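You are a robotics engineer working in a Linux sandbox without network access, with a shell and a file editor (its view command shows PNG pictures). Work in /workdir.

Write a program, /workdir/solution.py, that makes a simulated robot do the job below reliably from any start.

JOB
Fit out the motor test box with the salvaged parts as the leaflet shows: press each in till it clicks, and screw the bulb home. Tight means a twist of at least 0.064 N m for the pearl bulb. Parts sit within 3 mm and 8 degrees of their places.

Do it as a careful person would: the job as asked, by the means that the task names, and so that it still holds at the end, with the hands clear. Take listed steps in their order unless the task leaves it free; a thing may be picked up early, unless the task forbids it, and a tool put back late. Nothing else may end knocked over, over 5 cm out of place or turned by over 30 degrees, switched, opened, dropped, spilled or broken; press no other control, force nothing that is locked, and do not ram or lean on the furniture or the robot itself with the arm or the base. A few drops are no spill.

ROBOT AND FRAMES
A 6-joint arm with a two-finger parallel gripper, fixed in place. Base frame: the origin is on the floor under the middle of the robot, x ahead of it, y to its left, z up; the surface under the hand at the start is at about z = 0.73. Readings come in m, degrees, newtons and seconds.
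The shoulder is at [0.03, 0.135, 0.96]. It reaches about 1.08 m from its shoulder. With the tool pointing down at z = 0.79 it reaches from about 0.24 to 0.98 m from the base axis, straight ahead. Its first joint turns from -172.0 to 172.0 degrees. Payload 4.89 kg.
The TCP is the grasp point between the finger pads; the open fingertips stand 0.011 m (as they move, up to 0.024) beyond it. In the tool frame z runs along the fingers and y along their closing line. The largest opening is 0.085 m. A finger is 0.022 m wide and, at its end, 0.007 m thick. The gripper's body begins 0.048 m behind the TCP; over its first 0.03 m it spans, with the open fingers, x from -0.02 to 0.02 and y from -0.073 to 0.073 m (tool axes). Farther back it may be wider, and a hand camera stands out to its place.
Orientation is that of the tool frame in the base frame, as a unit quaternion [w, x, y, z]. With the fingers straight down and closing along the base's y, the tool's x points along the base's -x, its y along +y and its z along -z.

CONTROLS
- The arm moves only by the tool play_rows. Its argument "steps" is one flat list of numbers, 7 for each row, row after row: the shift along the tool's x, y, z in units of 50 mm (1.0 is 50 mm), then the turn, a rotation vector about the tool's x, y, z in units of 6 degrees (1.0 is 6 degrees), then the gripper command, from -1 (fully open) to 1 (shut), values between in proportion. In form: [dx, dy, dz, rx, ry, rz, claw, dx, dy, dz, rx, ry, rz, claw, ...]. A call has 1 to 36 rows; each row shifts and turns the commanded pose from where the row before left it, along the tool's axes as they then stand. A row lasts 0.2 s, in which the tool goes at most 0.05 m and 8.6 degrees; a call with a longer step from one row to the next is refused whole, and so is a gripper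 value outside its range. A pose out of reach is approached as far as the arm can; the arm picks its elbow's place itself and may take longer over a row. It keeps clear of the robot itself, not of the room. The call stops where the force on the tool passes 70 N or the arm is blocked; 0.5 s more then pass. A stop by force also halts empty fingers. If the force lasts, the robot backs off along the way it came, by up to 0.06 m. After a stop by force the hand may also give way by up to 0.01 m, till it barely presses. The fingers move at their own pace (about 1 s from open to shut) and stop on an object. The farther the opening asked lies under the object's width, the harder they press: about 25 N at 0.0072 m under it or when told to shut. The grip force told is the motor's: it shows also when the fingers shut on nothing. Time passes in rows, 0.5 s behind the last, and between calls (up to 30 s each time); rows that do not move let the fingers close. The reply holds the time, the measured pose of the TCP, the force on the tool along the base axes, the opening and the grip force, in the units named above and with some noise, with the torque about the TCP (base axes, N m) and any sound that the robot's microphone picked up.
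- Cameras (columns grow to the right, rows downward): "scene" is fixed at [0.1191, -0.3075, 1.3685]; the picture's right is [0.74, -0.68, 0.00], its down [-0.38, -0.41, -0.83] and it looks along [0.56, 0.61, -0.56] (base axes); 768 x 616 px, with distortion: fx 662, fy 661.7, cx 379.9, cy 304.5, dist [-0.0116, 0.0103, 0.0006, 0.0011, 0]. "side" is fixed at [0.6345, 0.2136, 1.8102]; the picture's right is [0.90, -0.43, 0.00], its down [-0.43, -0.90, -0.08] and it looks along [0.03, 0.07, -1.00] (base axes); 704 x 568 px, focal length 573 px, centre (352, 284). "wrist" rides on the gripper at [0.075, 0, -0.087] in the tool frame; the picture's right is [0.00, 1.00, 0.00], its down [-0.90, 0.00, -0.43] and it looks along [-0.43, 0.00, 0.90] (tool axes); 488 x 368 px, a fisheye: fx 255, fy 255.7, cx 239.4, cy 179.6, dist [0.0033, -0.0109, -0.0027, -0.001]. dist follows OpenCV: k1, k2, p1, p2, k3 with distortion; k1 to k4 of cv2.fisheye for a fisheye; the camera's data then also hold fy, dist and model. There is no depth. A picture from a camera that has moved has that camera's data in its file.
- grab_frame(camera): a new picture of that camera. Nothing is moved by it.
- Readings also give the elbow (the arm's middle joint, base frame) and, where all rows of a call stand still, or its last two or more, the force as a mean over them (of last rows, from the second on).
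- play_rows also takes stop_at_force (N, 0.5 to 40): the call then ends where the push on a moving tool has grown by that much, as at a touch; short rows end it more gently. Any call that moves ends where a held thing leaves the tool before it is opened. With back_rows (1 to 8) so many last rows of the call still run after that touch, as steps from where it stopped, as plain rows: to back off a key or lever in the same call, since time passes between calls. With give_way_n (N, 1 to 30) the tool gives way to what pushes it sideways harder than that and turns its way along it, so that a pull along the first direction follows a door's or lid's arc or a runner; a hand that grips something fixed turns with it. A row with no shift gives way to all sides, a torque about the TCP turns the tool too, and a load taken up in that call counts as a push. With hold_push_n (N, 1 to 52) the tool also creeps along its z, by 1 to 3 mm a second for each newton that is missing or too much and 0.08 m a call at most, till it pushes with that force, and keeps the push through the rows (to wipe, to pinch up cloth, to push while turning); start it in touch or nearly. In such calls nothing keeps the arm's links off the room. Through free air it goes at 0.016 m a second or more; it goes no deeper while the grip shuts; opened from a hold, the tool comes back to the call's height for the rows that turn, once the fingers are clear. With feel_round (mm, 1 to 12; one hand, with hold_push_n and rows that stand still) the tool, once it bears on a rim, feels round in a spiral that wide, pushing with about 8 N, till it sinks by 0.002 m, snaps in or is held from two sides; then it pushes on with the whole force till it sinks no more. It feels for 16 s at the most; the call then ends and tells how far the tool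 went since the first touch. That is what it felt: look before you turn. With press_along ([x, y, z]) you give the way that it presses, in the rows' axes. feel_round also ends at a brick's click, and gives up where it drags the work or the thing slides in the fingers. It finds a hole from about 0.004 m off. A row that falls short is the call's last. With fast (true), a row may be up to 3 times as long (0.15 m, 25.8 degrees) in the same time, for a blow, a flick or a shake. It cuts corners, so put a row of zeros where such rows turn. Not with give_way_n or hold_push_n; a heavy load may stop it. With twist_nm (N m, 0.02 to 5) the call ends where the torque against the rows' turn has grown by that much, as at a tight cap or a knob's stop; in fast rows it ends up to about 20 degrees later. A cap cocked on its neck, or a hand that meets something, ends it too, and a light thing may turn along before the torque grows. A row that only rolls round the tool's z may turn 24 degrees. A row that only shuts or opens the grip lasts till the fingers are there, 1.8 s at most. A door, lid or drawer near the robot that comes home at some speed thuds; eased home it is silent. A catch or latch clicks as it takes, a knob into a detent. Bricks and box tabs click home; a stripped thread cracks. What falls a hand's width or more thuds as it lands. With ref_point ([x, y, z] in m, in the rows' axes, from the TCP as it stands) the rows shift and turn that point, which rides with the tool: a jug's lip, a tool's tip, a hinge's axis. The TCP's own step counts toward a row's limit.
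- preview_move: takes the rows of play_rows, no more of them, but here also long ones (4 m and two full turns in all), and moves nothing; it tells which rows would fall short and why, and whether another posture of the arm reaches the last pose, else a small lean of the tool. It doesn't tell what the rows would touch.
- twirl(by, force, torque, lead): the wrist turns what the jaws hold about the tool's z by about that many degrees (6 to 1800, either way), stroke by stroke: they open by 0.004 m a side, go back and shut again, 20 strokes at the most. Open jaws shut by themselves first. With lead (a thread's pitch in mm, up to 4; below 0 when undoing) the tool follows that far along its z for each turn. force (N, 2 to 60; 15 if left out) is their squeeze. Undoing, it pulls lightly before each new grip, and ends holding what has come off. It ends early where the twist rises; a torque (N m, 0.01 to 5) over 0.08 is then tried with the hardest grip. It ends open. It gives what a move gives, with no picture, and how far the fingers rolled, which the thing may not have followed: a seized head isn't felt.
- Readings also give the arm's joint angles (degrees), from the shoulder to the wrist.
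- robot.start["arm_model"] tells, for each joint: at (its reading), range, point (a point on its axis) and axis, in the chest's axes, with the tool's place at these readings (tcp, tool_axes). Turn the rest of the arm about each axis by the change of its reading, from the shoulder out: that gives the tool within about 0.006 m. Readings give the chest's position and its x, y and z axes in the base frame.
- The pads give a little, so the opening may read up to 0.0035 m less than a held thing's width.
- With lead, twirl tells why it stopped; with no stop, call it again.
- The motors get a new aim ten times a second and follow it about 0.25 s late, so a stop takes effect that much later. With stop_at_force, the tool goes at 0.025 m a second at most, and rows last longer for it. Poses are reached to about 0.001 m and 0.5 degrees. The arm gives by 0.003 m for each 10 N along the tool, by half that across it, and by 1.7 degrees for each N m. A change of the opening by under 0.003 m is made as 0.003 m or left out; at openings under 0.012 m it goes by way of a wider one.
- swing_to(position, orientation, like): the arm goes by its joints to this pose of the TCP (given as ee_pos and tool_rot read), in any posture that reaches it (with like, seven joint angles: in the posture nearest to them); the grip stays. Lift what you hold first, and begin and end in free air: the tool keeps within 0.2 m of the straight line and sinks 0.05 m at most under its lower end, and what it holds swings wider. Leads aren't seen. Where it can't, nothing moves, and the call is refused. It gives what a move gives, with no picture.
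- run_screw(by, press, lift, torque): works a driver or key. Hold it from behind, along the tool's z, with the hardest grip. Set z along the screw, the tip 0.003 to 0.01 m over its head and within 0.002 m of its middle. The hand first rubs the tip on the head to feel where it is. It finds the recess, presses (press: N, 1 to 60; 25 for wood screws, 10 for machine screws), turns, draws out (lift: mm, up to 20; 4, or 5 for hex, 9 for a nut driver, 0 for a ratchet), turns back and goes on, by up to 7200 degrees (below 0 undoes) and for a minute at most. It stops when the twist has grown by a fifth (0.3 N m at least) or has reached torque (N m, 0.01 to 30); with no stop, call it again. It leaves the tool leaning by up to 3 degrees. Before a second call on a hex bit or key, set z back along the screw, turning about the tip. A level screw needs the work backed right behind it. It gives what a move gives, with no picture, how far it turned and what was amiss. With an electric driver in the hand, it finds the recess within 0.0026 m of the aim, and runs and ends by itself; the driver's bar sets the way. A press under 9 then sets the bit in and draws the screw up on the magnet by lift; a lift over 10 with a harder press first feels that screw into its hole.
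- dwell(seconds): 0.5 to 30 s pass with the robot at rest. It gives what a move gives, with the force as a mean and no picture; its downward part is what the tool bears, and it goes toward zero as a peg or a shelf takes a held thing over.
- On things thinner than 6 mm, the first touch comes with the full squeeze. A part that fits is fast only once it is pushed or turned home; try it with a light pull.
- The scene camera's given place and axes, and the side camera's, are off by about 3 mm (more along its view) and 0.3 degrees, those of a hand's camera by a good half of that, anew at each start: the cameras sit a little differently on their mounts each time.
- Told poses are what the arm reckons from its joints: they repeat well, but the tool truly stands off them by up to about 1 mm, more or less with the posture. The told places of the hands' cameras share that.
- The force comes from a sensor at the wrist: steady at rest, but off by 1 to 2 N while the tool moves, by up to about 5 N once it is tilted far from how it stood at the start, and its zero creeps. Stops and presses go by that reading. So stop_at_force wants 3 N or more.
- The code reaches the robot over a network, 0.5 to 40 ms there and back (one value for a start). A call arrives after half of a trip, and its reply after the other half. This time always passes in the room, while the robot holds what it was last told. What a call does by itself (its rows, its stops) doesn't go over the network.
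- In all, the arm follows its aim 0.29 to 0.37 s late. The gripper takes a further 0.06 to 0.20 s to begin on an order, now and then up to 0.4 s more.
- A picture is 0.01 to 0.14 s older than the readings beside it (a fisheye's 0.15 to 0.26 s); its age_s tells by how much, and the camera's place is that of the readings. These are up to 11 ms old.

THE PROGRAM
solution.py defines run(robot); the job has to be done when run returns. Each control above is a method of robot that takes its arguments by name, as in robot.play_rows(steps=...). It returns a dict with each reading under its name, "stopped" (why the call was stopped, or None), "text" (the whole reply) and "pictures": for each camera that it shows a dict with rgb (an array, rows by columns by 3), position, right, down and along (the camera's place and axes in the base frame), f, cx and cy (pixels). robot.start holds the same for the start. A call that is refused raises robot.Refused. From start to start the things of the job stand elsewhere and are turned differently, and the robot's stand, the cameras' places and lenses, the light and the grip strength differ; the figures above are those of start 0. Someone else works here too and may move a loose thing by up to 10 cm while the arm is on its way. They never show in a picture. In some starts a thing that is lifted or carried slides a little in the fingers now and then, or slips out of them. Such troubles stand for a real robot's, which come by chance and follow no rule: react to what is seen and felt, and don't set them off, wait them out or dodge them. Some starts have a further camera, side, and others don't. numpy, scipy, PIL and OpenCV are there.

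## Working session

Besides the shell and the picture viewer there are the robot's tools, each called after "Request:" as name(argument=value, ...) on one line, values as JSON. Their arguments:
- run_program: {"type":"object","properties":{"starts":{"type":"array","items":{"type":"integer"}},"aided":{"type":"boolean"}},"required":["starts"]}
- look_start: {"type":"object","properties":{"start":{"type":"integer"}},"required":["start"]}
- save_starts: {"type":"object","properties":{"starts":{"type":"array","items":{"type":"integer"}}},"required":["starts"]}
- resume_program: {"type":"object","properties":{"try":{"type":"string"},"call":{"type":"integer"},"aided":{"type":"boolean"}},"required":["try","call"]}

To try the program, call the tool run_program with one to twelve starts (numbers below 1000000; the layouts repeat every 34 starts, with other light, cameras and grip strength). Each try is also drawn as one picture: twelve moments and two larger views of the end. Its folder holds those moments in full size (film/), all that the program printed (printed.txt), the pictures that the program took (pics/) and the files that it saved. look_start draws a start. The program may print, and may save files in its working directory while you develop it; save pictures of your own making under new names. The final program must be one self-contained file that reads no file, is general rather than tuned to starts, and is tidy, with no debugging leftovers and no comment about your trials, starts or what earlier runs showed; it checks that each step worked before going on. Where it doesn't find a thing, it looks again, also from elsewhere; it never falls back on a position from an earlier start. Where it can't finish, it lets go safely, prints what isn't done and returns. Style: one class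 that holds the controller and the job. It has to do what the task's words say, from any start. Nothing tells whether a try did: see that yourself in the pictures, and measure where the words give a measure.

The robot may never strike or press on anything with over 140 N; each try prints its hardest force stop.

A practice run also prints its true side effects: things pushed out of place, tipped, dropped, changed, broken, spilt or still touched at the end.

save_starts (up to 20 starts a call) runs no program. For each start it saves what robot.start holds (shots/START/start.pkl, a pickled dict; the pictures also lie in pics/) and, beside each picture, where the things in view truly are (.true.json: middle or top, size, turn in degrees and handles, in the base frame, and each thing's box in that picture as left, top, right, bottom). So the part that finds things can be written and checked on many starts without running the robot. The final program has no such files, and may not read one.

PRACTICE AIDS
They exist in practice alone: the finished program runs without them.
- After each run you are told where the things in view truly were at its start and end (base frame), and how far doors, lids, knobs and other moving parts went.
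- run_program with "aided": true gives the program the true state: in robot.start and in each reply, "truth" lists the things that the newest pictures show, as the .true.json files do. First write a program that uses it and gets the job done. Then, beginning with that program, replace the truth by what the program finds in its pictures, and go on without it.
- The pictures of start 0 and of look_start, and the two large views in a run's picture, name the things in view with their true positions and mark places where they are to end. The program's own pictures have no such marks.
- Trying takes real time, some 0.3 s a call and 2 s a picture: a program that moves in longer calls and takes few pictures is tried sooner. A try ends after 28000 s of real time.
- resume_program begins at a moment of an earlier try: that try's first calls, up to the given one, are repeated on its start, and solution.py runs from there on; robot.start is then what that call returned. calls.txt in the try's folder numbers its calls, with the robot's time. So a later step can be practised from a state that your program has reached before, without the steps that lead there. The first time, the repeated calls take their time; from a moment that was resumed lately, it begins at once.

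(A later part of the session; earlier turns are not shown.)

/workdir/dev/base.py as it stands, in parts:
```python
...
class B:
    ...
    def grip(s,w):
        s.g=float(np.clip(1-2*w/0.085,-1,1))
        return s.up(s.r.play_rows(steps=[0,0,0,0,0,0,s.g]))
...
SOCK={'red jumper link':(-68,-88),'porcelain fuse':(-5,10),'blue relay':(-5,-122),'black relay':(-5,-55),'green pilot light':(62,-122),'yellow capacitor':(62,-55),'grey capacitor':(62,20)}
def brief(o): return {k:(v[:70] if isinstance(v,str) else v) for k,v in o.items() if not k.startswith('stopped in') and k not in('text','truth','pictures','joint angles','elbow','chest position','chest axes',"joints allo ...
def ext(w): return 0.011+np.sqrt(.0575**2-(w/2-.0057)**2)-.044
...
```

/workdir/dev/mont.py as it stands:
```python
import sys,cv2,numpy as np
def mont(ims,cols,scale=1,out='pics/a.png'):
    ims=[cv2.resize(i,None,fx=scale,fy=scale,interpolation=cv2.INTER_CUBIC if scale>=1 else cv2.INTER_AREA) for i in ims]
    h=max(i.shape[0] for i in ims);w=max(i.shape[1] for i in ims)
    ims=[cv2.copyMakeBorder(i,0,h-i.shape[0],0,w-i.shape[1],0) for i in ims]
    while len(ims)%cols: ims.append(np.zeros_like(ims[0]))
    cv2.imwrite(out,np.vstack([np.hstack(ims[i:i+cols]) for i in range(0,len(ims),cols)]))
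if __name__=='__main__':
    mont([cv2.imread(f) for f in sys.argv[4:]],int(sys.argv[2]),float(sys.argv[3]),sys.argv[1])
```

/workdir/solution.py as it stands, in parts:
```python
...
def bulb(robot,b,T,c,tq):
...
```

View /workdir/pics/a.png

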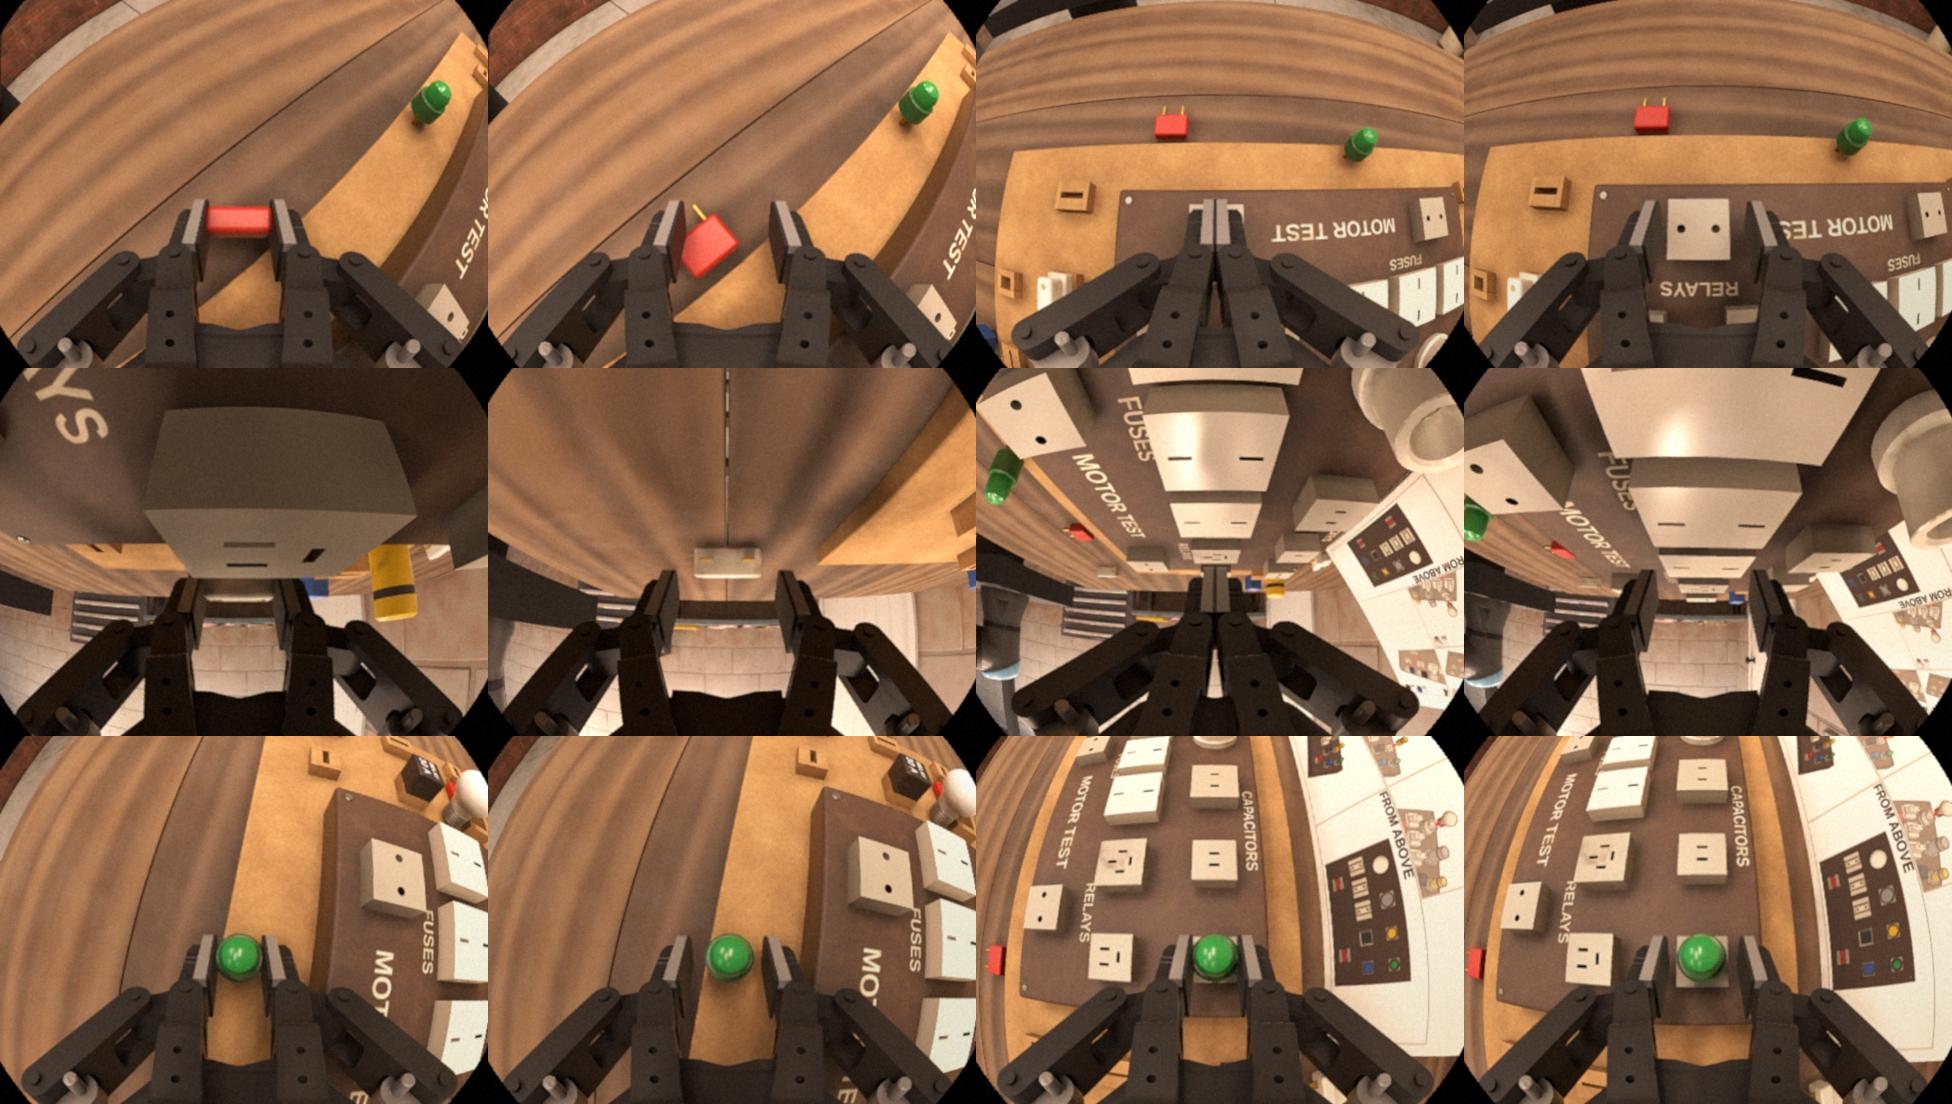

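```bash
cd /workdir
mkdir -p src; cat > src/10_geometry.py <<'E'
"""Fit out the motor test box: plug in the salvaged parts in the leaflet's order, screw in the bulb.

Poses are 4 x 4 matrices and lengths are metres; the tables of dimensions are in millimetres.
"""
from collections import namedtuple
from functools import lru_cache
from itertools import product
from types import SimpleNamespace

import cv2
import numpy as np
from scipy.optimize import least_squares
from scipy.spatial.transform import Rotation

MM = 0.001
UP = np.array([0.0, 0.0, 1.0])


# ---------------------------------------------------------------- poses and solids

Solid = namedtuple("Solid", "pose half form")


def frame(at=(0, 0, 0), turn=(0, 0, 0)):
    """Pose, or stack of poses, from places and rotation vectors in degrees."""
    at, turn = np.broadcast_arrays(np.asarray(at, float), np.asarray(turn, float))
    pose = np.zeros(at.shape[:-1] + (4, 4))
    pose[..., :3, :3] = Rotation.from_rotvec(np.radians(turn)).as_matrix()
    pose[..., :3, 3] = at
    pose[..., 3, 3] = 1
    return pose


def about(axis, degrees):
    """Turn, or stack of turns, about the axis "x", "y" or "z"."""
    return frame(turn=np.multiply.outer(degrees, np.eye(3)["xyz".index(axis)]))


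def turn_of(pose):
    return Rotation.from_matrix(pose[..., :3, :3]).as_rotvec(degrees=True)


def angle_between(first, second):
    trace = (first[..., :3, :3] * second[..., :3, :3]).sum((-1, -2))
    return np.degrees(np.arccos(np.clip((trace - 1) / 2, -1, 1)))


def inverse(pose):
    return np.linalg.inv(pose)


def shifted(pose, by):
    """The pose moved along the axes of the base."""
    return frame(by) @ pose


def carry(pose, points):
    """Points given in a frame, or in each of a stack of frames, in the frame's parent."""
    return points @ np.swapaxes(pose[..., :3, :3], -1, -2) + pose[..., None, :3, 3]


def length(vectors):
    return np.sqrt(np.einsum("...i,...i", vectors, vectors))


def unit(vectors):
    return vectors / np.maximum(length(vectors), 1e-12)[..., None]


def lattice(*axes):
    """All combinations of the given values, one to a row."""
    return np.stack(np.meshgrid(*axes, indexing="ij"), -1).reshape(-1, len(axes))


def block(x, y, deep, wide, foot, top, form="box"):
    """Upright box, rod or ball from millimetres."""
    return Solid(frame(np.array([x, y, (foot + top) / 2]) * MM),
                 np.array([deep, wide, top - foot]) * MM / 2, form)


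def placed(pose, solids):
    return [solid._replace(pose=pose @ solid.pose) for solid in solids]


def distance(solid, points):
    """Signed distance of points from a solid."""
    local = np.abs((points - solid.pose[:3, 3]) @ solid.pose[:3, :3])
    if solid.form == "ball":
        return length(local) - solid.half[0]
    if solid.form == "rod":
        local[..., 0], local[..., 1] = np.hypot(local[..., 0], local[..., 1]), 0
    local -= solid.half
    deepest = np.maximum(np.maximum(local[..., 0], local[..., 1]), local[..., 2])
    return length(np.maximum(local, 0)) + np.minimum(deepest, 0)


def gaps(points, solids, limit=0.03):
    """Distance of each point from the nearest solid, cut off at the limit."""
    flat = points.reshape(-1, 3)
    x, y, z = np.ascontiguousarray(flat.T)
    least = np.full(len(flat), float(limit))
    low, high = flat.min(0, initial=np.inf), flat.max(0, initial=-np.inf)
    for solid in solids:
        reach = np.abs(solid.pose[:3, :3]) @ solid.half + limit
        start, end = solid.pose[:3, 3] - reach, solid.pose[:3, 3] + reach
        if (start < high).all() and (end > low).all():
            near = np.flatnonzero((z < end[2]) & (y > start[1]) & (y < end[1])
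                                  & (x > start[0]) & (x < end[0]))
            least[near] = np.minimum(least[near], distance(solid, flat[near]))
    return least.reshape(points.shape[:-1])


def ray_depth(solid, origin, rays):
    """How far unit rays go until they meet a solid; infinite where they miss it."""
    start = (origin - solid.pose[:3, 3]) @ solid.pose[:3, :3]
    way = solid.pose[:3, :3].T @ rays.T + 1e-12
    curved = {"box": 0, "rod": 2, "ball": 3}[solid.form]
    enter, leave = np.zeros(len(rays)), np.full(len(rays), np.inf)
    if curved:
        a, b = (way[:curved] ** 2).sum(0), start[:curved] @ way[:curved]
        root = np.sqrt(np.maximum(b * b - a * (start[:curved] @ start[:curved] - solid.half[0] ** 2), 0))
        enter, leave = np.maximum((-b - root) / a, 0), (-b + root) / a
    for axis in range(curved, 3):
        middle, span = -start[axis] / way[axis], solid.half[axis] / np.abs(way[axis])
        enter, leave = np.maximum(enter, middle - span), np.minimum(leave, middle + span)
    return np.where(enter < leave, enter, np.inf)


def cast(solids, origin, rays):
    """Depth and index of the first solid along each unit ray."""
    flat = rays.reshape(-1, 3)
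    depth, index = np.full(len(flat), np.inf), np.full(len(flat), -1)
    for number, solid in enumerate(solids):
        offset = solid.pose[:3, 3] - origin
        tangent = offset @ offset - solid.half @ solid.half
        near = np.flatnonzero(flat @ offset > (np.sqrt(tangent) if tangent > 0 else -np.inf))
        if len(near):
            found = ray_depth(solid, origin, flat[near])
            closer = found < depth[near]
            depth[near[closer]], index[near[closer]] = found[closer], number
    return depth.reshape(rays.shape[:-1]), index.reshape(rays.shape[:-1])


def skin(solid, spacing):
    """Points spread over the surface of a solid."""
    counts = np.maximum(np.ceil(2 * solid.half / spacing - 1e-6), 1 if solid.form == "box" else 2)
    points = lattice(*[np.linspace(-1, 1, int(count) + 1) for count in counts])
    points = points[np.abs(points).max(1) > 0.999]
    curved = {"box": 0, "rod": 2, "ball": 3}[solid.form]
    if curved:
        points[:, :curved] = unit(points[:, :curved]) * np.abs(points[:, :curved]).max(1)[:, None]
    return carry(solid.pose, points * solid.half)


# ---------------------------------------------------------------- arm and hand

SHOULDER = np.array([0.06, 0.0, 0.96])
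UPPER_ARM, FOREARM, WRIST_ASIDE, WRIST_AHEAD, TOOL_LENGTH = 0.425, 0.392, 0.134, 0.1, 0.242
JOINT_RANGE = np.radians([(-165, 165), (-90, 105), (16, 150), (-60, 235), (22, 158), (-168, 168)])
FULL_OPENING = 0.085
PAD_WIDTH, PAD_LENGTH = 0.022, 0.0375
DOWN = about("y", 180)
CAMERA_MOUNT = frame((0.075, 0, -0.087)) @ about("y", -25.55) @ about("z", 90)


def arm_joints(tool):
    """Joint angles, elbow up, for a tool pose or a stack of them."""
    along = tool[..., :3, 2]
    wrist = tool[..., :3, 3] - TOOL_LENGTH * along - SHOULDER
    radius = np.maximum(length(wrist[..., :2]), WRIST_ASIDE)
    pan = np.arctan2(wrist[..., 1], wrist[..., 0]) - np.arcsin(WRIST_ASIDE / radius)
    out = np.stack([np.cos(pan), np.sin(pan), 0 * pan], -1)
    aside = np.cross(UP, out)
    link = unit(np.cross(along, aside))
    end = wrist - WRIST_AHEAD * link
    ahead, height = (end * out).sum(-1), end[..., 2]
    bend = np.arccos(np.clip((ahead ** 2 + height ** 2 - UPPER_ARM ** 2 - FOREARM ** 2)
                             / (2 * UPPER_ARM * FOREARM), -1, 1))
    lift = np.arctan2(ahead, height) - np.arctan2(FOREARM * np.sin(bend), UPPER_ARM + FOREARM * np.cos(bend))
    pitch = lift + bend + np.arctan2(link[..., 2], (link * out).sum(-1))
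    swing = np.arccos(np.clip((along * aside).sum(-1), -1, 1))
    roll = np.arctan2((link * tool[..., :3, 1]).sum(-1), -(link * tool[..., :3, 0]).sum(-1))
    return np.stack([pan, lift, bend, pitch, swing, roll], -1)


def arm_pose(joints):
    """Tool poses, and the middles of balls that enclose forearm and wrist, for rows of joint angles."""
    pan, lift, bend, pitch, swing, roll = joints.T[..., None]
    out = np.hstack([np.cos(pan), np.sin(pan), 0 * pan])
    aside = np.cross(UP, out)
    elbow = SHOULDER + UPPER_ARM * (np.sin(lift) * out + np.cos(lift) * UP)
    end = elbow + FOREARM * (np.sin(lift + bend) * out + np.cos(lift + bend) * UP)
    link = np.cos(pitch - lift - bend) * out + np.sin(pitch - lift - bend) * UP
    wrist = end + WRIST_ASIDE * aside + WRIST_AHEAD * link
    along = np.cos(swing) * aside + np.sin(swing) * np.cross(aside, link)
    across = np.cross(along, link)
    tool = frame(wrist + TOOL_LENGTH * along)
    tool[:, :3, :3] = np.stack([-np.cos(roll) * link - np.sin(roll) * across,
                                np.sin(roll) * link - np.cos(roll) * across, along], -1)
    balls = ([end + share * (elbow - end) for share in (0.15, 0.3, 0.45, 0.6, 0.8, 1)]
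             + [end + step * aside for step in (-0.025, 0.01, 0.05, 0.09)]
             + [wrist - step * link for step in (0.125, 0.09, 0.045)]
             + [wrist + step * along for step in (-0.025, 0.01, 0.05, 0.09)])
    return tool, np.stack(balls, 1)


def reachable(tool):
    joints = arm_joints(tool)
    return ((joints > JOINT_RANGE[:, 0]) & (joints < JOINT_RANGE[:, 1])).all(-1)


def tip_reach(opening):
    """How far the fingertips stand beyond the TCP; they swing on links."""
    return np.sqrt(0.0575 ** 2 - (opening / 2 - 0.0057) ** 2) - 0.033


@lru_cache(maxsize=None)
def hand_solids(opening_mm):
    """The gripper in the tool frame: the two pads, their backs, the links, the body, the camera."""
    def link(start, end, deep, thick):
        (y0, z0), (y1, z1) = start, end
        pose = frame(np.array([0, y0 + y1, z0 + z1]) * MM / 2, (np.degrees(np.arctan2(y0 - y1, z1 - z0)), 0, 0))
        return Solid(pose, np.array([deep, thick, np.hypot(y1 - y0, z1 - z0) + thick]) * MM / 2, "box")

    face, tip = opening_mm / 2, tip_reach(opening_mm * MM) / MM
    crank = 0.68 - 0.8 * opening_mm / 85
    inner, outer = (face + 7.5, tip - 44.5), (face + 25.5, tip - 51)
    knee = (30.6 + 31.7 * np.cos(crank), -83.5 + 31.7 * np.sin(crank))
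    finger = [block(0, face + 3.75, 22, 7.5, tip - 37.5, tip),
              block(0, face + 10, 15, 7, tip - 40, tip - 17),
              link(inner, outer, 28, 13), link((13.2, -77.5), inner, 39, 12),
              link(knee, outer, 28, 12), link((30.6, -83.5), knee, 28, 16)]
    pairs = [solid for pair in zip(finger, placed(about("z", 180), finger)) for solid in pair]
    return pairs + [block(0, 0, 60, 76, -92, -63), block(0, 0, 82, 82, -150, -85, "rod"),
                    block(-45, 0, 24, 34, -150, -108), block(55, 0, 40, 22, -130, -98),
                    *placed(CAMERA_MOUNT, [block(0, 0, 44, 28, -26, -1)])]


@lru_cache(maxsize=None)
def hand_points(opening_mm):
    """Surface points of the fingers, and of the rest of the hand."""
    solids = hand_solids(opening_mm)
    return (np.vstack([skin(solid, 0.0076) for solid in solids[:4]]),
            np.vstack([skin(solid, 0.02) for solid in solids[4:]]))


E
cat > src/20_things.py <<'E'
# ---------------------------------------------------------------- the things of the job
# The rig's frame lies on the table under the middle of the box, x towards the leaflet. A part's frame
# lies between the tips of its pins and has the rig's axes when the part sits in its socket.

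TABLE_HEIGHT = 0.73
PIN_LENGTH = 0.012
SOCKET_TOP, LAMP_SOCKET_TOP, HOLDER_TOP = 61, 75, 26

# kind, x, y, width
SOCKETS = [("jumper link", -68, 94, 34), ("jumper link", -68, -88, 34),
           ("fuse", -5, 10, 44), ("fuse", -5, 66, 44), ("fuse", -5, 122, 44),
           ("blue relay", -5, -122, 30), ("black relay", -5, -55, 36), ("pilot light", 62, -122, 28),
           ("yellow capacitor", 62, -55, 30), ("grey capacitor", 62, 20, 38)]
LAMP_SOCKET = (62, 105)

# kind, x, y, depth, width, turn of a part that stands in it
HOLDERS = [("jumper link", -100, -215, 26, 34, 0), ("jumper link", -10, 290, 34, 26, 90),
           ("fuse", -10, -215, 45, 26, 0), ("fuse", 80, -290, 45, 26, 0), ("fuse", -100, 290, 45, 26, 0),
           ("blue relay", -10, -290, 26, 26, 90), ("black relay", -10, 215, 29, 28, 0),
           ("pilot light", -100, 215, 26, 27, 0), ("yellow capacitor", 80, -215, 26, 26, 90),
           ("grey capacitor", 80, 290, 26, 26, 0), ("bulb", 80, 215, 38, 38, 0)]

LEAFLET_WIDTH, LEAFLET_HEIGHT, LEAFLET_LEAN = 420, 300, 28


def rig_solids():
    """The fixed things in the rig's frame, by the way they look."""
    return {
        "table": [block(0, 0, 1600, 3000, -100, 0)],
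        "board": [block(-10, 0, 290, 650, -20, 12)],
        "holder": [block(x, y, deep, wide, 0, HOLDER_TOP + 4 * (kind == "bulb"))
                   for kind, x, y, deep, wide, _ in HOLDERS],
        "case": [block(0, 0, 200, 320, 0, 47)],
        "socket": [block(x, y, wide, wide, 30, SOCKET_TOP) for _, x, y, wide in SOCKETS]
        + [block(*LAMP_SOCKET, 37, 37, 30, LAMP_SOCKET_TOP, "rod"), block(*LAMP_SOCKET, 45, 45, 30, 55, "rod")],
        "wall": [block(480, 0, 200, 3000, -100, 1500)],
    }


def leaflet_solids():
    """The leaning sheet and its foot, from the middle of the sheet's lower edge."""
    return (placed(about("y", LEAFLET_LEAN), [block(10, 0, 20, LEAFLET_WIDTH, 0, LEAFLET_HEIGHT)])
            + [block(98, 0, 190, 340, -10, 3)])


E
cat > src/30_camera.py <<'E'
# ---------------------------------------------------------------- cameras

Lens = namedtuple("Lens", "focal centre dist fisheye size")


def lens_of(picture):
    return Lens((picture["f"], picture.get("fy", picture["f"])), (picture["cx"], picture["cy"]),
                tuple(picture.get("dist", (0,) * 5)), picture.get("model") == "fisheye",
                picture["rgb"].shape[1::-1])


def fixed_view(picture):
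    """A picture of a camera that stands in the room."""
    pose = frame(picture["position"])
    pose[:3, :3] = np.column_stack([picture["right"], picture["down"], picture["along"]])
    return SimpleNamespace(rgb=picture["rgb"], lens=lens_of(picture), pose=pose,
                           clear=np.ones(picture["rgb"].shape[:2], np.float32))


def fisheye_radius(lens, angle):
    return angle * np.polyval([*lens.dist[3::-1], 1], angle * angle)


def project(lens, pose, points):
    """Pixels at which a camera sees points."""
    x, y, z = np.moveaxis((points - pose[:3, 3]) @ pose[:3, :3], -1, 0)
    if lens.fisheye:
        radius = np.hypot(x, y) + 1e-12
        scale = fisheye_radius(lens, np.minimum(np.arctan2(radius, z), 1.4)) / radius
        x, y = x * scale, y * scale
    else:
        k1, k2, p1, p2, k3 = lens.dist
        x, y = np.clip([x / np.maximum(z, 1e-6), y / np.maximum(z, 1e-6)], -1.2, 1.2)
        square = x * x + y * y
        scale = np.polyval([k3, k2, k1, 1], square)
        x, y = (x * scale + 2 * p1 * x * y + p2 * (square + 2 * x * x),
                y * scale + 2 * p2 * x * y + p1 * (square + 2 * y * y))
    return np.stack([x, y], -1) * lens.focal + lens.centre


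@lru_cache(maxsize=None)
def fisheye_rays(lens):
    """Unit ray of every pixel, in the camera's frame."""
    spread = (np.stack(np.meshgrid(*map(np.arange, lens.size)), -1) - lens.centre) / lens.focal
    angles = np.linspace(0, 1.4, 500)
    angle = np.interp(length(spread), fisheye_radius(lens, angles), angles)[..., None]
    return np.concatenate([unit(spread) * np.sin(angle), np.cos(angle)], -1)


def sample(image, pixels, method=cv2.INTER_LINEAR):
    """Values of an image at a two-dimensional array of pixels; zero outside it."""
    return cv2.remap(image, pixels.astype(np.float32), None, method)


def blur(image, sigma):
    return cv2.GaussianBlur(image.astype(np.float32), (0, 0), sigma)


def grow(mask, pixels):
    kernel = cv2.getStructuringElement(cv2.MORPH_ELLIPSE, (2 * pixels + 1,) * 2)
    return cv2.dilate(mask.astype(np.uint8), kernel) > 0


def peaks(curves):
    """Place, to a fraction of a step, and height of the highest value in each row."""
    rows, best = np.arange(len(curves)), curves[:, 1:-1].argmax(1) + 1
    before, top, after = curves[rows, best - 1], curves[rows, best], curves[rows, best + 1]
    return best + np.clip((before - after) / (2 * (before + after) - 4 * top - 1e-9), -1, 1), top


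# ---------------------------------------------------------------- finding the box and the leaflet

def search_rig(view, guess, reach, turns, step):
    """Best match of the pattern of pale sockets on the dark case: its quality and the rig's pose."""
    def plane(half_x, half_y):
        xs, ys = (np.arange(-round(half / step), round(half / step) + 1) * step for half in (half_x, half_y))
        return lattice(xs, ys, [(SOCKET_TOP - 1) * MM]).reshape(len(xs), len(ys), 3)

    pattern = blur(gaps(plane(0.095, 0.155), rig_solids()["socket"]) < 0, 1)
    ground = plane(reach + 0.095, reach + 0.155)
    pale = np.sqrt(blur(view.rgb[..., 2], 0.8))
    best = (-1.0, guess)
    for turned in guess @ about("z", turns):
        top = sample(pale, project(view.lens, inverse(turned) @ view.pose, ground))
        match = cv2.matchTemplate(top, pattern, cv2.TM_CCOEFF_NORMED)
        match[cv2.matchTemplate(top, pattern, cv2.TM_CCOEFF) < 0.2 * pattern.size] = 0
        if match.max() > best[0]:
            cell = np.unravel_index(match.argmax(), match.shape) - (np.array(match.shape) - 1) / 2
            best = (float(match.max()), turned @ frame((*cell * step, 0)))
    return best


def socket_edges():
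    """Points on the upper edges of the sockets, the edges' directions and their outward normals."""
    rows = []
    for (_, x, y, wide), side in product(SOCKETS, about("z", [0, 90, 180, 270])):
        outward, along = side[:3, 0], side[:3, 1]
        for share in np.linspace(-0.38, 0.38, 6):
            point = (x, y, SOCKET_TOP) + outward * (wide / 2 + 0.25) + along * wide * share
            rows.append((point * MM, along, outward))
    return np.swapaxes(rows, 0, 1)


def calibrate(views, rig, mount):
    """Fit the rig's pose and the hand camera's mount to the sockets' edges; also the misfit in pixels."""
    points, along, outward = socket_edges()

    def changed(x):
        return rig @ frame(x[:3] * MM, (0, 0, x[3])), mount @ frame(x[4:7] * MM, x[7:])

    def find_edges(view, x, reach):
        new_rig, new_mount = changed(x)
        camera = inverse(new_rig) @ view.tool @ new_mount
        pixels, ahead, outside = (project(view.lens, camera, points + step * MM) for step in (0, along, outward))
        normal = unit(ahead - pixels)[:, ::-1] * (1, -1)
        normal *= np.sign(((outside - pixels) * normal).sum(1))[:, None]
        steps = np.arange(-reach - 1, reach + 1.01, 0.25)
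        line = pixels[:, None] + steps[:, None] * normal[:, None]
        profile = sample(blur(view.rgb.mean(2), 0.7), line, cv2.INTER_CUBIC)
        place, drop = peaks(profile[:, :-6] - profile[:, 6:])
        seen = (drop > 12) & (sample(view.clear, line).min(1) > 0.99)
        return seen, (pixels + (steps[3] + place[:, None] / 4) * normal)[seen], normal[seen]

    def misfit(x, edges):
        new_rig, new_mount = changed(x)
        errors = [((project(view.lens, inverse(new_rig) @ view.tool @ new_mount, points[seen]) - pixels)
                   * normal).sum(1) for view, (seen, pixels, normal) in zip(views, edges)]
        return np.concatenate(errors + [x[4:7] * 0.3, x[7:] * 2])

    x = np.zeros(10)
    for reach in (6, 4, 2, 2):
        fit = least_squares(misfit, x, loss="soft_l1", f_scale=0.3,
                            args=([find_edges(view, x, reach) for view in views],))
        x = fit.x
    enough = len(fit.fun) > len(points) * len(views) / 3
    return *changed(x), np.median(np.abs(fit.fun)) if enough else np.inf


def search_leaflet(views, guess, reach, step):
    """Pose near the guess at which the sheet's border is palest against its surroundings, and how clearly."""
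    half, height = LEAFLET_WIDTH * MM / 2, LEAFLET_HEIGHT * MM
    border = np.array([(0, y, z, 0, 0, way) for y in np.linspace(-half, half, 16)[1:-1]
                       for z, way in ((0, -1), (height, 1))]
                      + [(0, way * half, z, 0, way, 0) for z in np.linspace(0, height, 14)[1:-1] for way in (-1, 1)])
    band = border[:, 3:] * max(step, 0.002)
    points = carry(about("y", LEAFLET_LEAN), np.vstack([border[:, :3] - band, border[:, :3] + band]))
    x, y, turn = lattice(*[np.arange(-count, count + 1) * step for count in reach]).T
    poses = guess @ frame(np.column_stack([x, y, 0 * x])) @ about("z", np.degrees(turn / half))
    total, count = np.zeros(len(poses)), 0
    for view in views:
        pixels = project(view.lens, view.pose, carry(poses, points))
        inside, outside = np.split(sample(np.log(blur(view.rgb[..., 2], 0.8) + 10), pixels), 2, 1)
        seen = np.minimum(*np.split(sample(view.clear, pixels), 2, 1)) > 0.99
        total, count = total + (np.clip(inside - outside, -0.6, 0.6) * seen).sum(1), count + seen.sum(1)
    best = total.argmax()
    return poses[best], total[best] / max(count[best], 10)


E
cat > dev/load.py <<'E'
import glob,sys,os,pickle,json,time
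sys.path.insert(0,'/workdir/dev')
_src=''.join(open(f).read() for f in sorted(glob.glob('/workdir/src/*.py')))
open('/workdir/dev/_all.py','w').write(_src)
import _all as S
from _all import *
from mont import mont
np.set_printoptions(precision=4,suppress=True,linewidth=200)
cv2.setNumThreads(1)
def start(s): return pickle.load(open(f'/workdir/shots/{s}/start.pkl','rb'))
def truth0(s):
    seen={}
    for c in ('scene','side','wrist'):
        for t in json.load(open(f'/workdir/shots/{s}/pics/000_{c}.true.json'))['things']: seen[(t['name'],tuple(t['centre']))]=t
    return list(seen.values())
def wire(im,view,solids,col=(255,255,0),k=1,off=(0,0)):
    for s in solids:
        if s.form=='box':
            c=lattice(*[[-1,1]]*3); segs=[np.linspace(a,b,12) for i,a in enumerate(c) for b in c[:i] if np.abs(a-b).sum()==2]
        else:
            a=np.linspace(0,2*np.pi,30); segs=[np.c_[np.cos(a),np.sin(a),0*a+z] for z in ((-1,1) if s.form=='rod' else (0,))]
        for g in segs:
            uv=(project(view.lens,view.pose,carry(s.pose,g*s.half))-off+.5)*k-.5
            cv2.polylines(im,[np.round(uv*8).astype(np.int32)],False,col,1,cv2.LINE_AA,3)
def big(rgb,k): return cv2.resize(np.ascontiguousarray(rgb[...,::-1]),None,fx=k,fy=k,interpolation=cv2.INTER_CUBIC)
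E
cat > dev/t6.py <<'E'
from load import *
rigs={}
P=[]
for s in range(34):
    st=start(s); T=truth0(s); t0=time.time(); out=[]
    V=[fixed_view(st['pictures'][c]) for c in ('scene','side')]
    for v in V:
        q,r=search_rig(v,frame((.55,.2,.73)),.6,np.arange(-90,91,6),.006); q,r=search_rig(v,r,.02,np.arange(-4,5,1),.003); out.append((q,r))
    t1=time.time(); rig=max(out,key=lambda o:o[0])[1]
    lf,q=search_leaflet(V[:1],rig@frame((.19,0,0)),(7,25,5),.01); lf,q=search_leaflet(V[:1],lf,(4,4,4),.003)
    tl=[t for t in T if t['name']=='leaflet']
    print(s,*[f"{q:.2f} {r[:2,3].round(3)} {turn_of(r)[2]:.0f}" for q,r in out],'leaf %.2f'%q,(inverse(rig)@lf)[:2,3].round(3),turn_of(inverse(rig)@lf)[2].round(1),[((lf@frame((.0965,0,0)))[:2,3]-t['centre'][:2],t['yaw']+90) for t in tl],'%.1f %.1f'%(t1-t0,time.time()-t1))
    rigs[s]=(rig,lf); P+=[carry(inverse(rig),np.array([t['centre']]))[0] for t in T if t['size'][0]<.1]
pickle.dump(rigs,open('/workdir/dev/rigs.pkl','wb')); print(np.min(P,0),np.max(P,0))
E
python3 dev/t6.py
```

```text
0 0.80 [0.673 0.269] 0 0.86 [0.67  0.266] 0 leaf 0.37 [0.176 0.093] -1.9 [(array([0.0146, 0.0025]), -3.0)] 0.4 0.2
1 0.85 [0.625 0.068] 0 0.86 [0.619 0.068] 0 leaf 0.41 [0.173 0.013] -0.8 [] 0.3 0.1
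2 0.81 [0.619 0.074] 0 0.84 [0.622 0.068] 0 leaf 0.44 [0.166 0.009] 0.0 [(array([0.0045, 0.007 ]), 0.0)] 0.3 0.1
3 0.86 [0.604 0.329] 0 0.87 [0.622 0.32 ] 0 leaf 0.40 [ 0.153 -0.027] 1.9 [] 0.3 0.1
4 0.84 [0.622 0.368] 0 0.87 [0.625 0.368] 0 leaf 0.54 [0.163 0.014] -1.1 [] 0.3 0.1
5 0.85 [ 0.619 -0.118] 0 0.86 [ 0.619 -0.13 ] 0 leaf 0.31 [0.154 0.044] 0.0 [] 0.3 0.1
6 0.83 [0.616 0.074] 0 0.87 [0.619 0.071] 0 leaf 0.53 [0.16  0.016] 0.0 [] 0.3 0.1
7 0.81 [0.619 0.269] 0 0.87 [0.622 0.269] 0 leaf 0.51 [ 0.16  -0.004] -0.8 [] 0.3 0.1
8 0.86 [0.619 0.368] 0 0.86 [0.619 0.368] 0 leaf 0.44 [0.169 0.001] 0.0 [] 0.3 0.1
9 0.85 [0.628 0.419] 0 0.86 [0.616 0.419] 0 leaf 0.43 [ 0.186 -0.02 ] -0.8 [] 0.3 0.1
10 0.87 [0.673 0.32 ] 0 0.88 [0.67  0.326] 0 leaf 0.34 [ 0.166 -0.014] 0.0 [] 0.3 0.1
11 0.86 [0.625 0.365] 0 0.87 [0.619 0.365] 0 leaf 0.38 [0.189 0.054] -0.8 [] 0.3 0.1
12 0.84 [0.667 0.38 ] 0 0.86 [0.673 0.365] 0 leaf 0.55 [0.15 0.01] 0.8 [] 0.3 0.1
13 0.84 [0.625 0.368] 0 0.87 [0.625 0.362] 0 leaf 0.36 [0.173 0.006] 0.8 [] 0.3 0.1
14 0.84 [0.676 0.359] 0 0.87 [0.676 0.371] 0 leaf 0.35 [ 0.176 -0.013] -0.8 [] 0.3 0.1
15 0.86 [0.619 0.272] 0 0.85 [0.613 0.269] 0 leaf 0.46 [ 0.166 -0.033] -1.9 [] 0.3 0.1
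16 0.84 [ 0.619 -0.025] 0 0.87 [ 0.622 -0.028] 0 leaf 0.52 [0.158 0.018] -1.1 [] 0.3 0.1
17 0.87 [0.625 0.422] 0 0.86 [0.622 0.419] 0 leaf 0.40 [0.173 0.001] -1.1 [] 0.3 0.2
18 0.84 [0.628 0.359] 0 0.89 [0.622 0.368] 0 leaf 0.33 [ 0.186 -0.016] 0.0 [] 0.3 0.1
19 0.84 [0.724 0.326] 0 0.88 [0.721 0.32 ] 0 leaf 0.56 [0.166 0.014] 1.6 [] 0.3 0.1
20 0.83 [0.625 0.371] 0 0.87 [0.622 0.368] 0 leaf 0.46 [ 0.173 -0.016] 1.6 [] 0.3 0.1
21 0.84 [0.724 0.275] 0 0.86 [0.721 0.272] 0 leaf 0.44 [ 0.176 -0.013] 1.9 [] 0.3 0.1
22 0.84 [0.673 0.365] 0 0.86 [0.67  0.374] 0 leaf 0.40 [0.169 0.033] 0.3 [] 0.4 0.1
23 0.85 [0.625 0.416] 0 0.86 [0.619 0.422] 0 leaf 0.52 [ 0.176 -0.009] 1.6 [] 0.3 0.2
24 0.82 [0.718 0.281] 0 0.87 [0.724 0.269] 0 leaf 0.54 [0.166 0.017] 1.9 [] 0.4 0.1
25 0.83 [0.456 0.49 ] 45 0.88 [0.459 0.489] 45 leaf 0.44 [0.166 0.003] 0.0 [] 0.3 0.1
26 0.83 [0.622 0.275] 0 0.87 [0.619 0.272] 0 leaf 0.40 [0.176 0.006] 0.8 [] 0.3 0.1
27 0.87 [0.67  0.128] 0 0.86 [0.667 0.125] 0 leaf 0.38 [ 0.176 -0.109] -0.8 [(array([0.0075, 0.0076]), 0.0)] 0.3 0.1
28 0.85 [0.616 0.182] 0 0.86 [0.625 0.173] 0 leaf 0.52 [ 0.15  -0.006] 0.8 [] 0.3 0.1
29 0.84 [0.619 0.467] 0 0.86 [0.619 0.476] 0 leaf 0.45 [0.176 0.021] 0.0 [] 0.3 0.1
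30 0.84 [0.619 0.275] 0 0.89 [0.619 0.266] 0 leaf 0.51 [0.17  0.037] -1.9 [] 0.3 0.1
31 0.86 [0.616 0.173] 0 0.86 [0.619 0.17 ] 0 leaf 0.57 [0.16  0.027] 0.8 [(array([0.0005, 0.0004]), 1.0)] 0.3 0.1
32 0.84 [0.625 0.368] 0 0.87 [0.616 0.368] 0 leaf 0.42 [0.183 0.024] 0.0 [(array([ 0.0145, -0.003 ]), 0.0)] 0.3 0.1
33 0.83 [ 0.625 -0.031] 0 0.87 [ 0.628 -0.028] 0 leaf 0.53 [ 0.166 -0.004] 0.0 [] 0.3 0.1
[-0.264 -0.433  0.006] [0.203 0.396 0.048]
```

```bash
cd /workdir; cat > dev/t7.py <<'E'
from load import *
rigs=pickle.load(open('/workdir/dev/rigs.pkl','rb'))
ims=[]
def tool(st): 
    q=st['tool_rot']; T=frame(st['ee_pos']); T[:3,:3]=Rotation.from_quat(q,scalar_first=True).as_matrix(); return T
for s,c in [(18,'scene'),(0,'scene'),(7,'side'),(3,'scene'),(0,'wrist'),(31,'scene')]:
    st=start(s); v=fixed_view(st['pictures'][c]); T=tool(st); rig,lf=rigs[s]
    k=1.6 if c!='wrist' else 1.3
    cen=project(v.lens,v.pose,T[:3,3]+[0,0,.15] if s!=31 else lf[:3,3]+[0,0,.1]).astype(int); o=np.clip(cen-200,0,np.array(v.lens.size)-400) if c!='wrist' else np.array([0,0])
    im=big(v.rgb[o[1]:o[1]+400,o[0]:o[0]+(400 if c!='wrist' else 488)],k)
    wire(im,v,placed(T,hand_solids(85)[:(13 if c=='wrist' else 99)]),k=k,off=o)
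    if c!='wrist':
        T2,balls=arm_pose(arm_joints(T)[None]); print(np.abs(T2[0]-T).max())
        for b in balls[0]:
            uv=(project(v.lens,v.pose,b)-o)*k; cv2.circle(im,tuple(uv.astype(int)),int(.055*k*v.lens.focal[0]/((b-v.pose[:3,3])@v.pose[:3,2])),(0,255,0),1)
        wire(im,v,placed(lf,leaflet_solids())+placed(rig,[block(380,0,0,1200,0,300)]),(255,0,255),k=k,off=o)
    ims.append(im)
mont(ims,3)
E
python3 dev/t7.py
```

```text
2.220446049250313e-16
1.1102230246251565e-16
5.551115123125783e-17
1.1102230246251565e-16
2.288830281566476e-16
```

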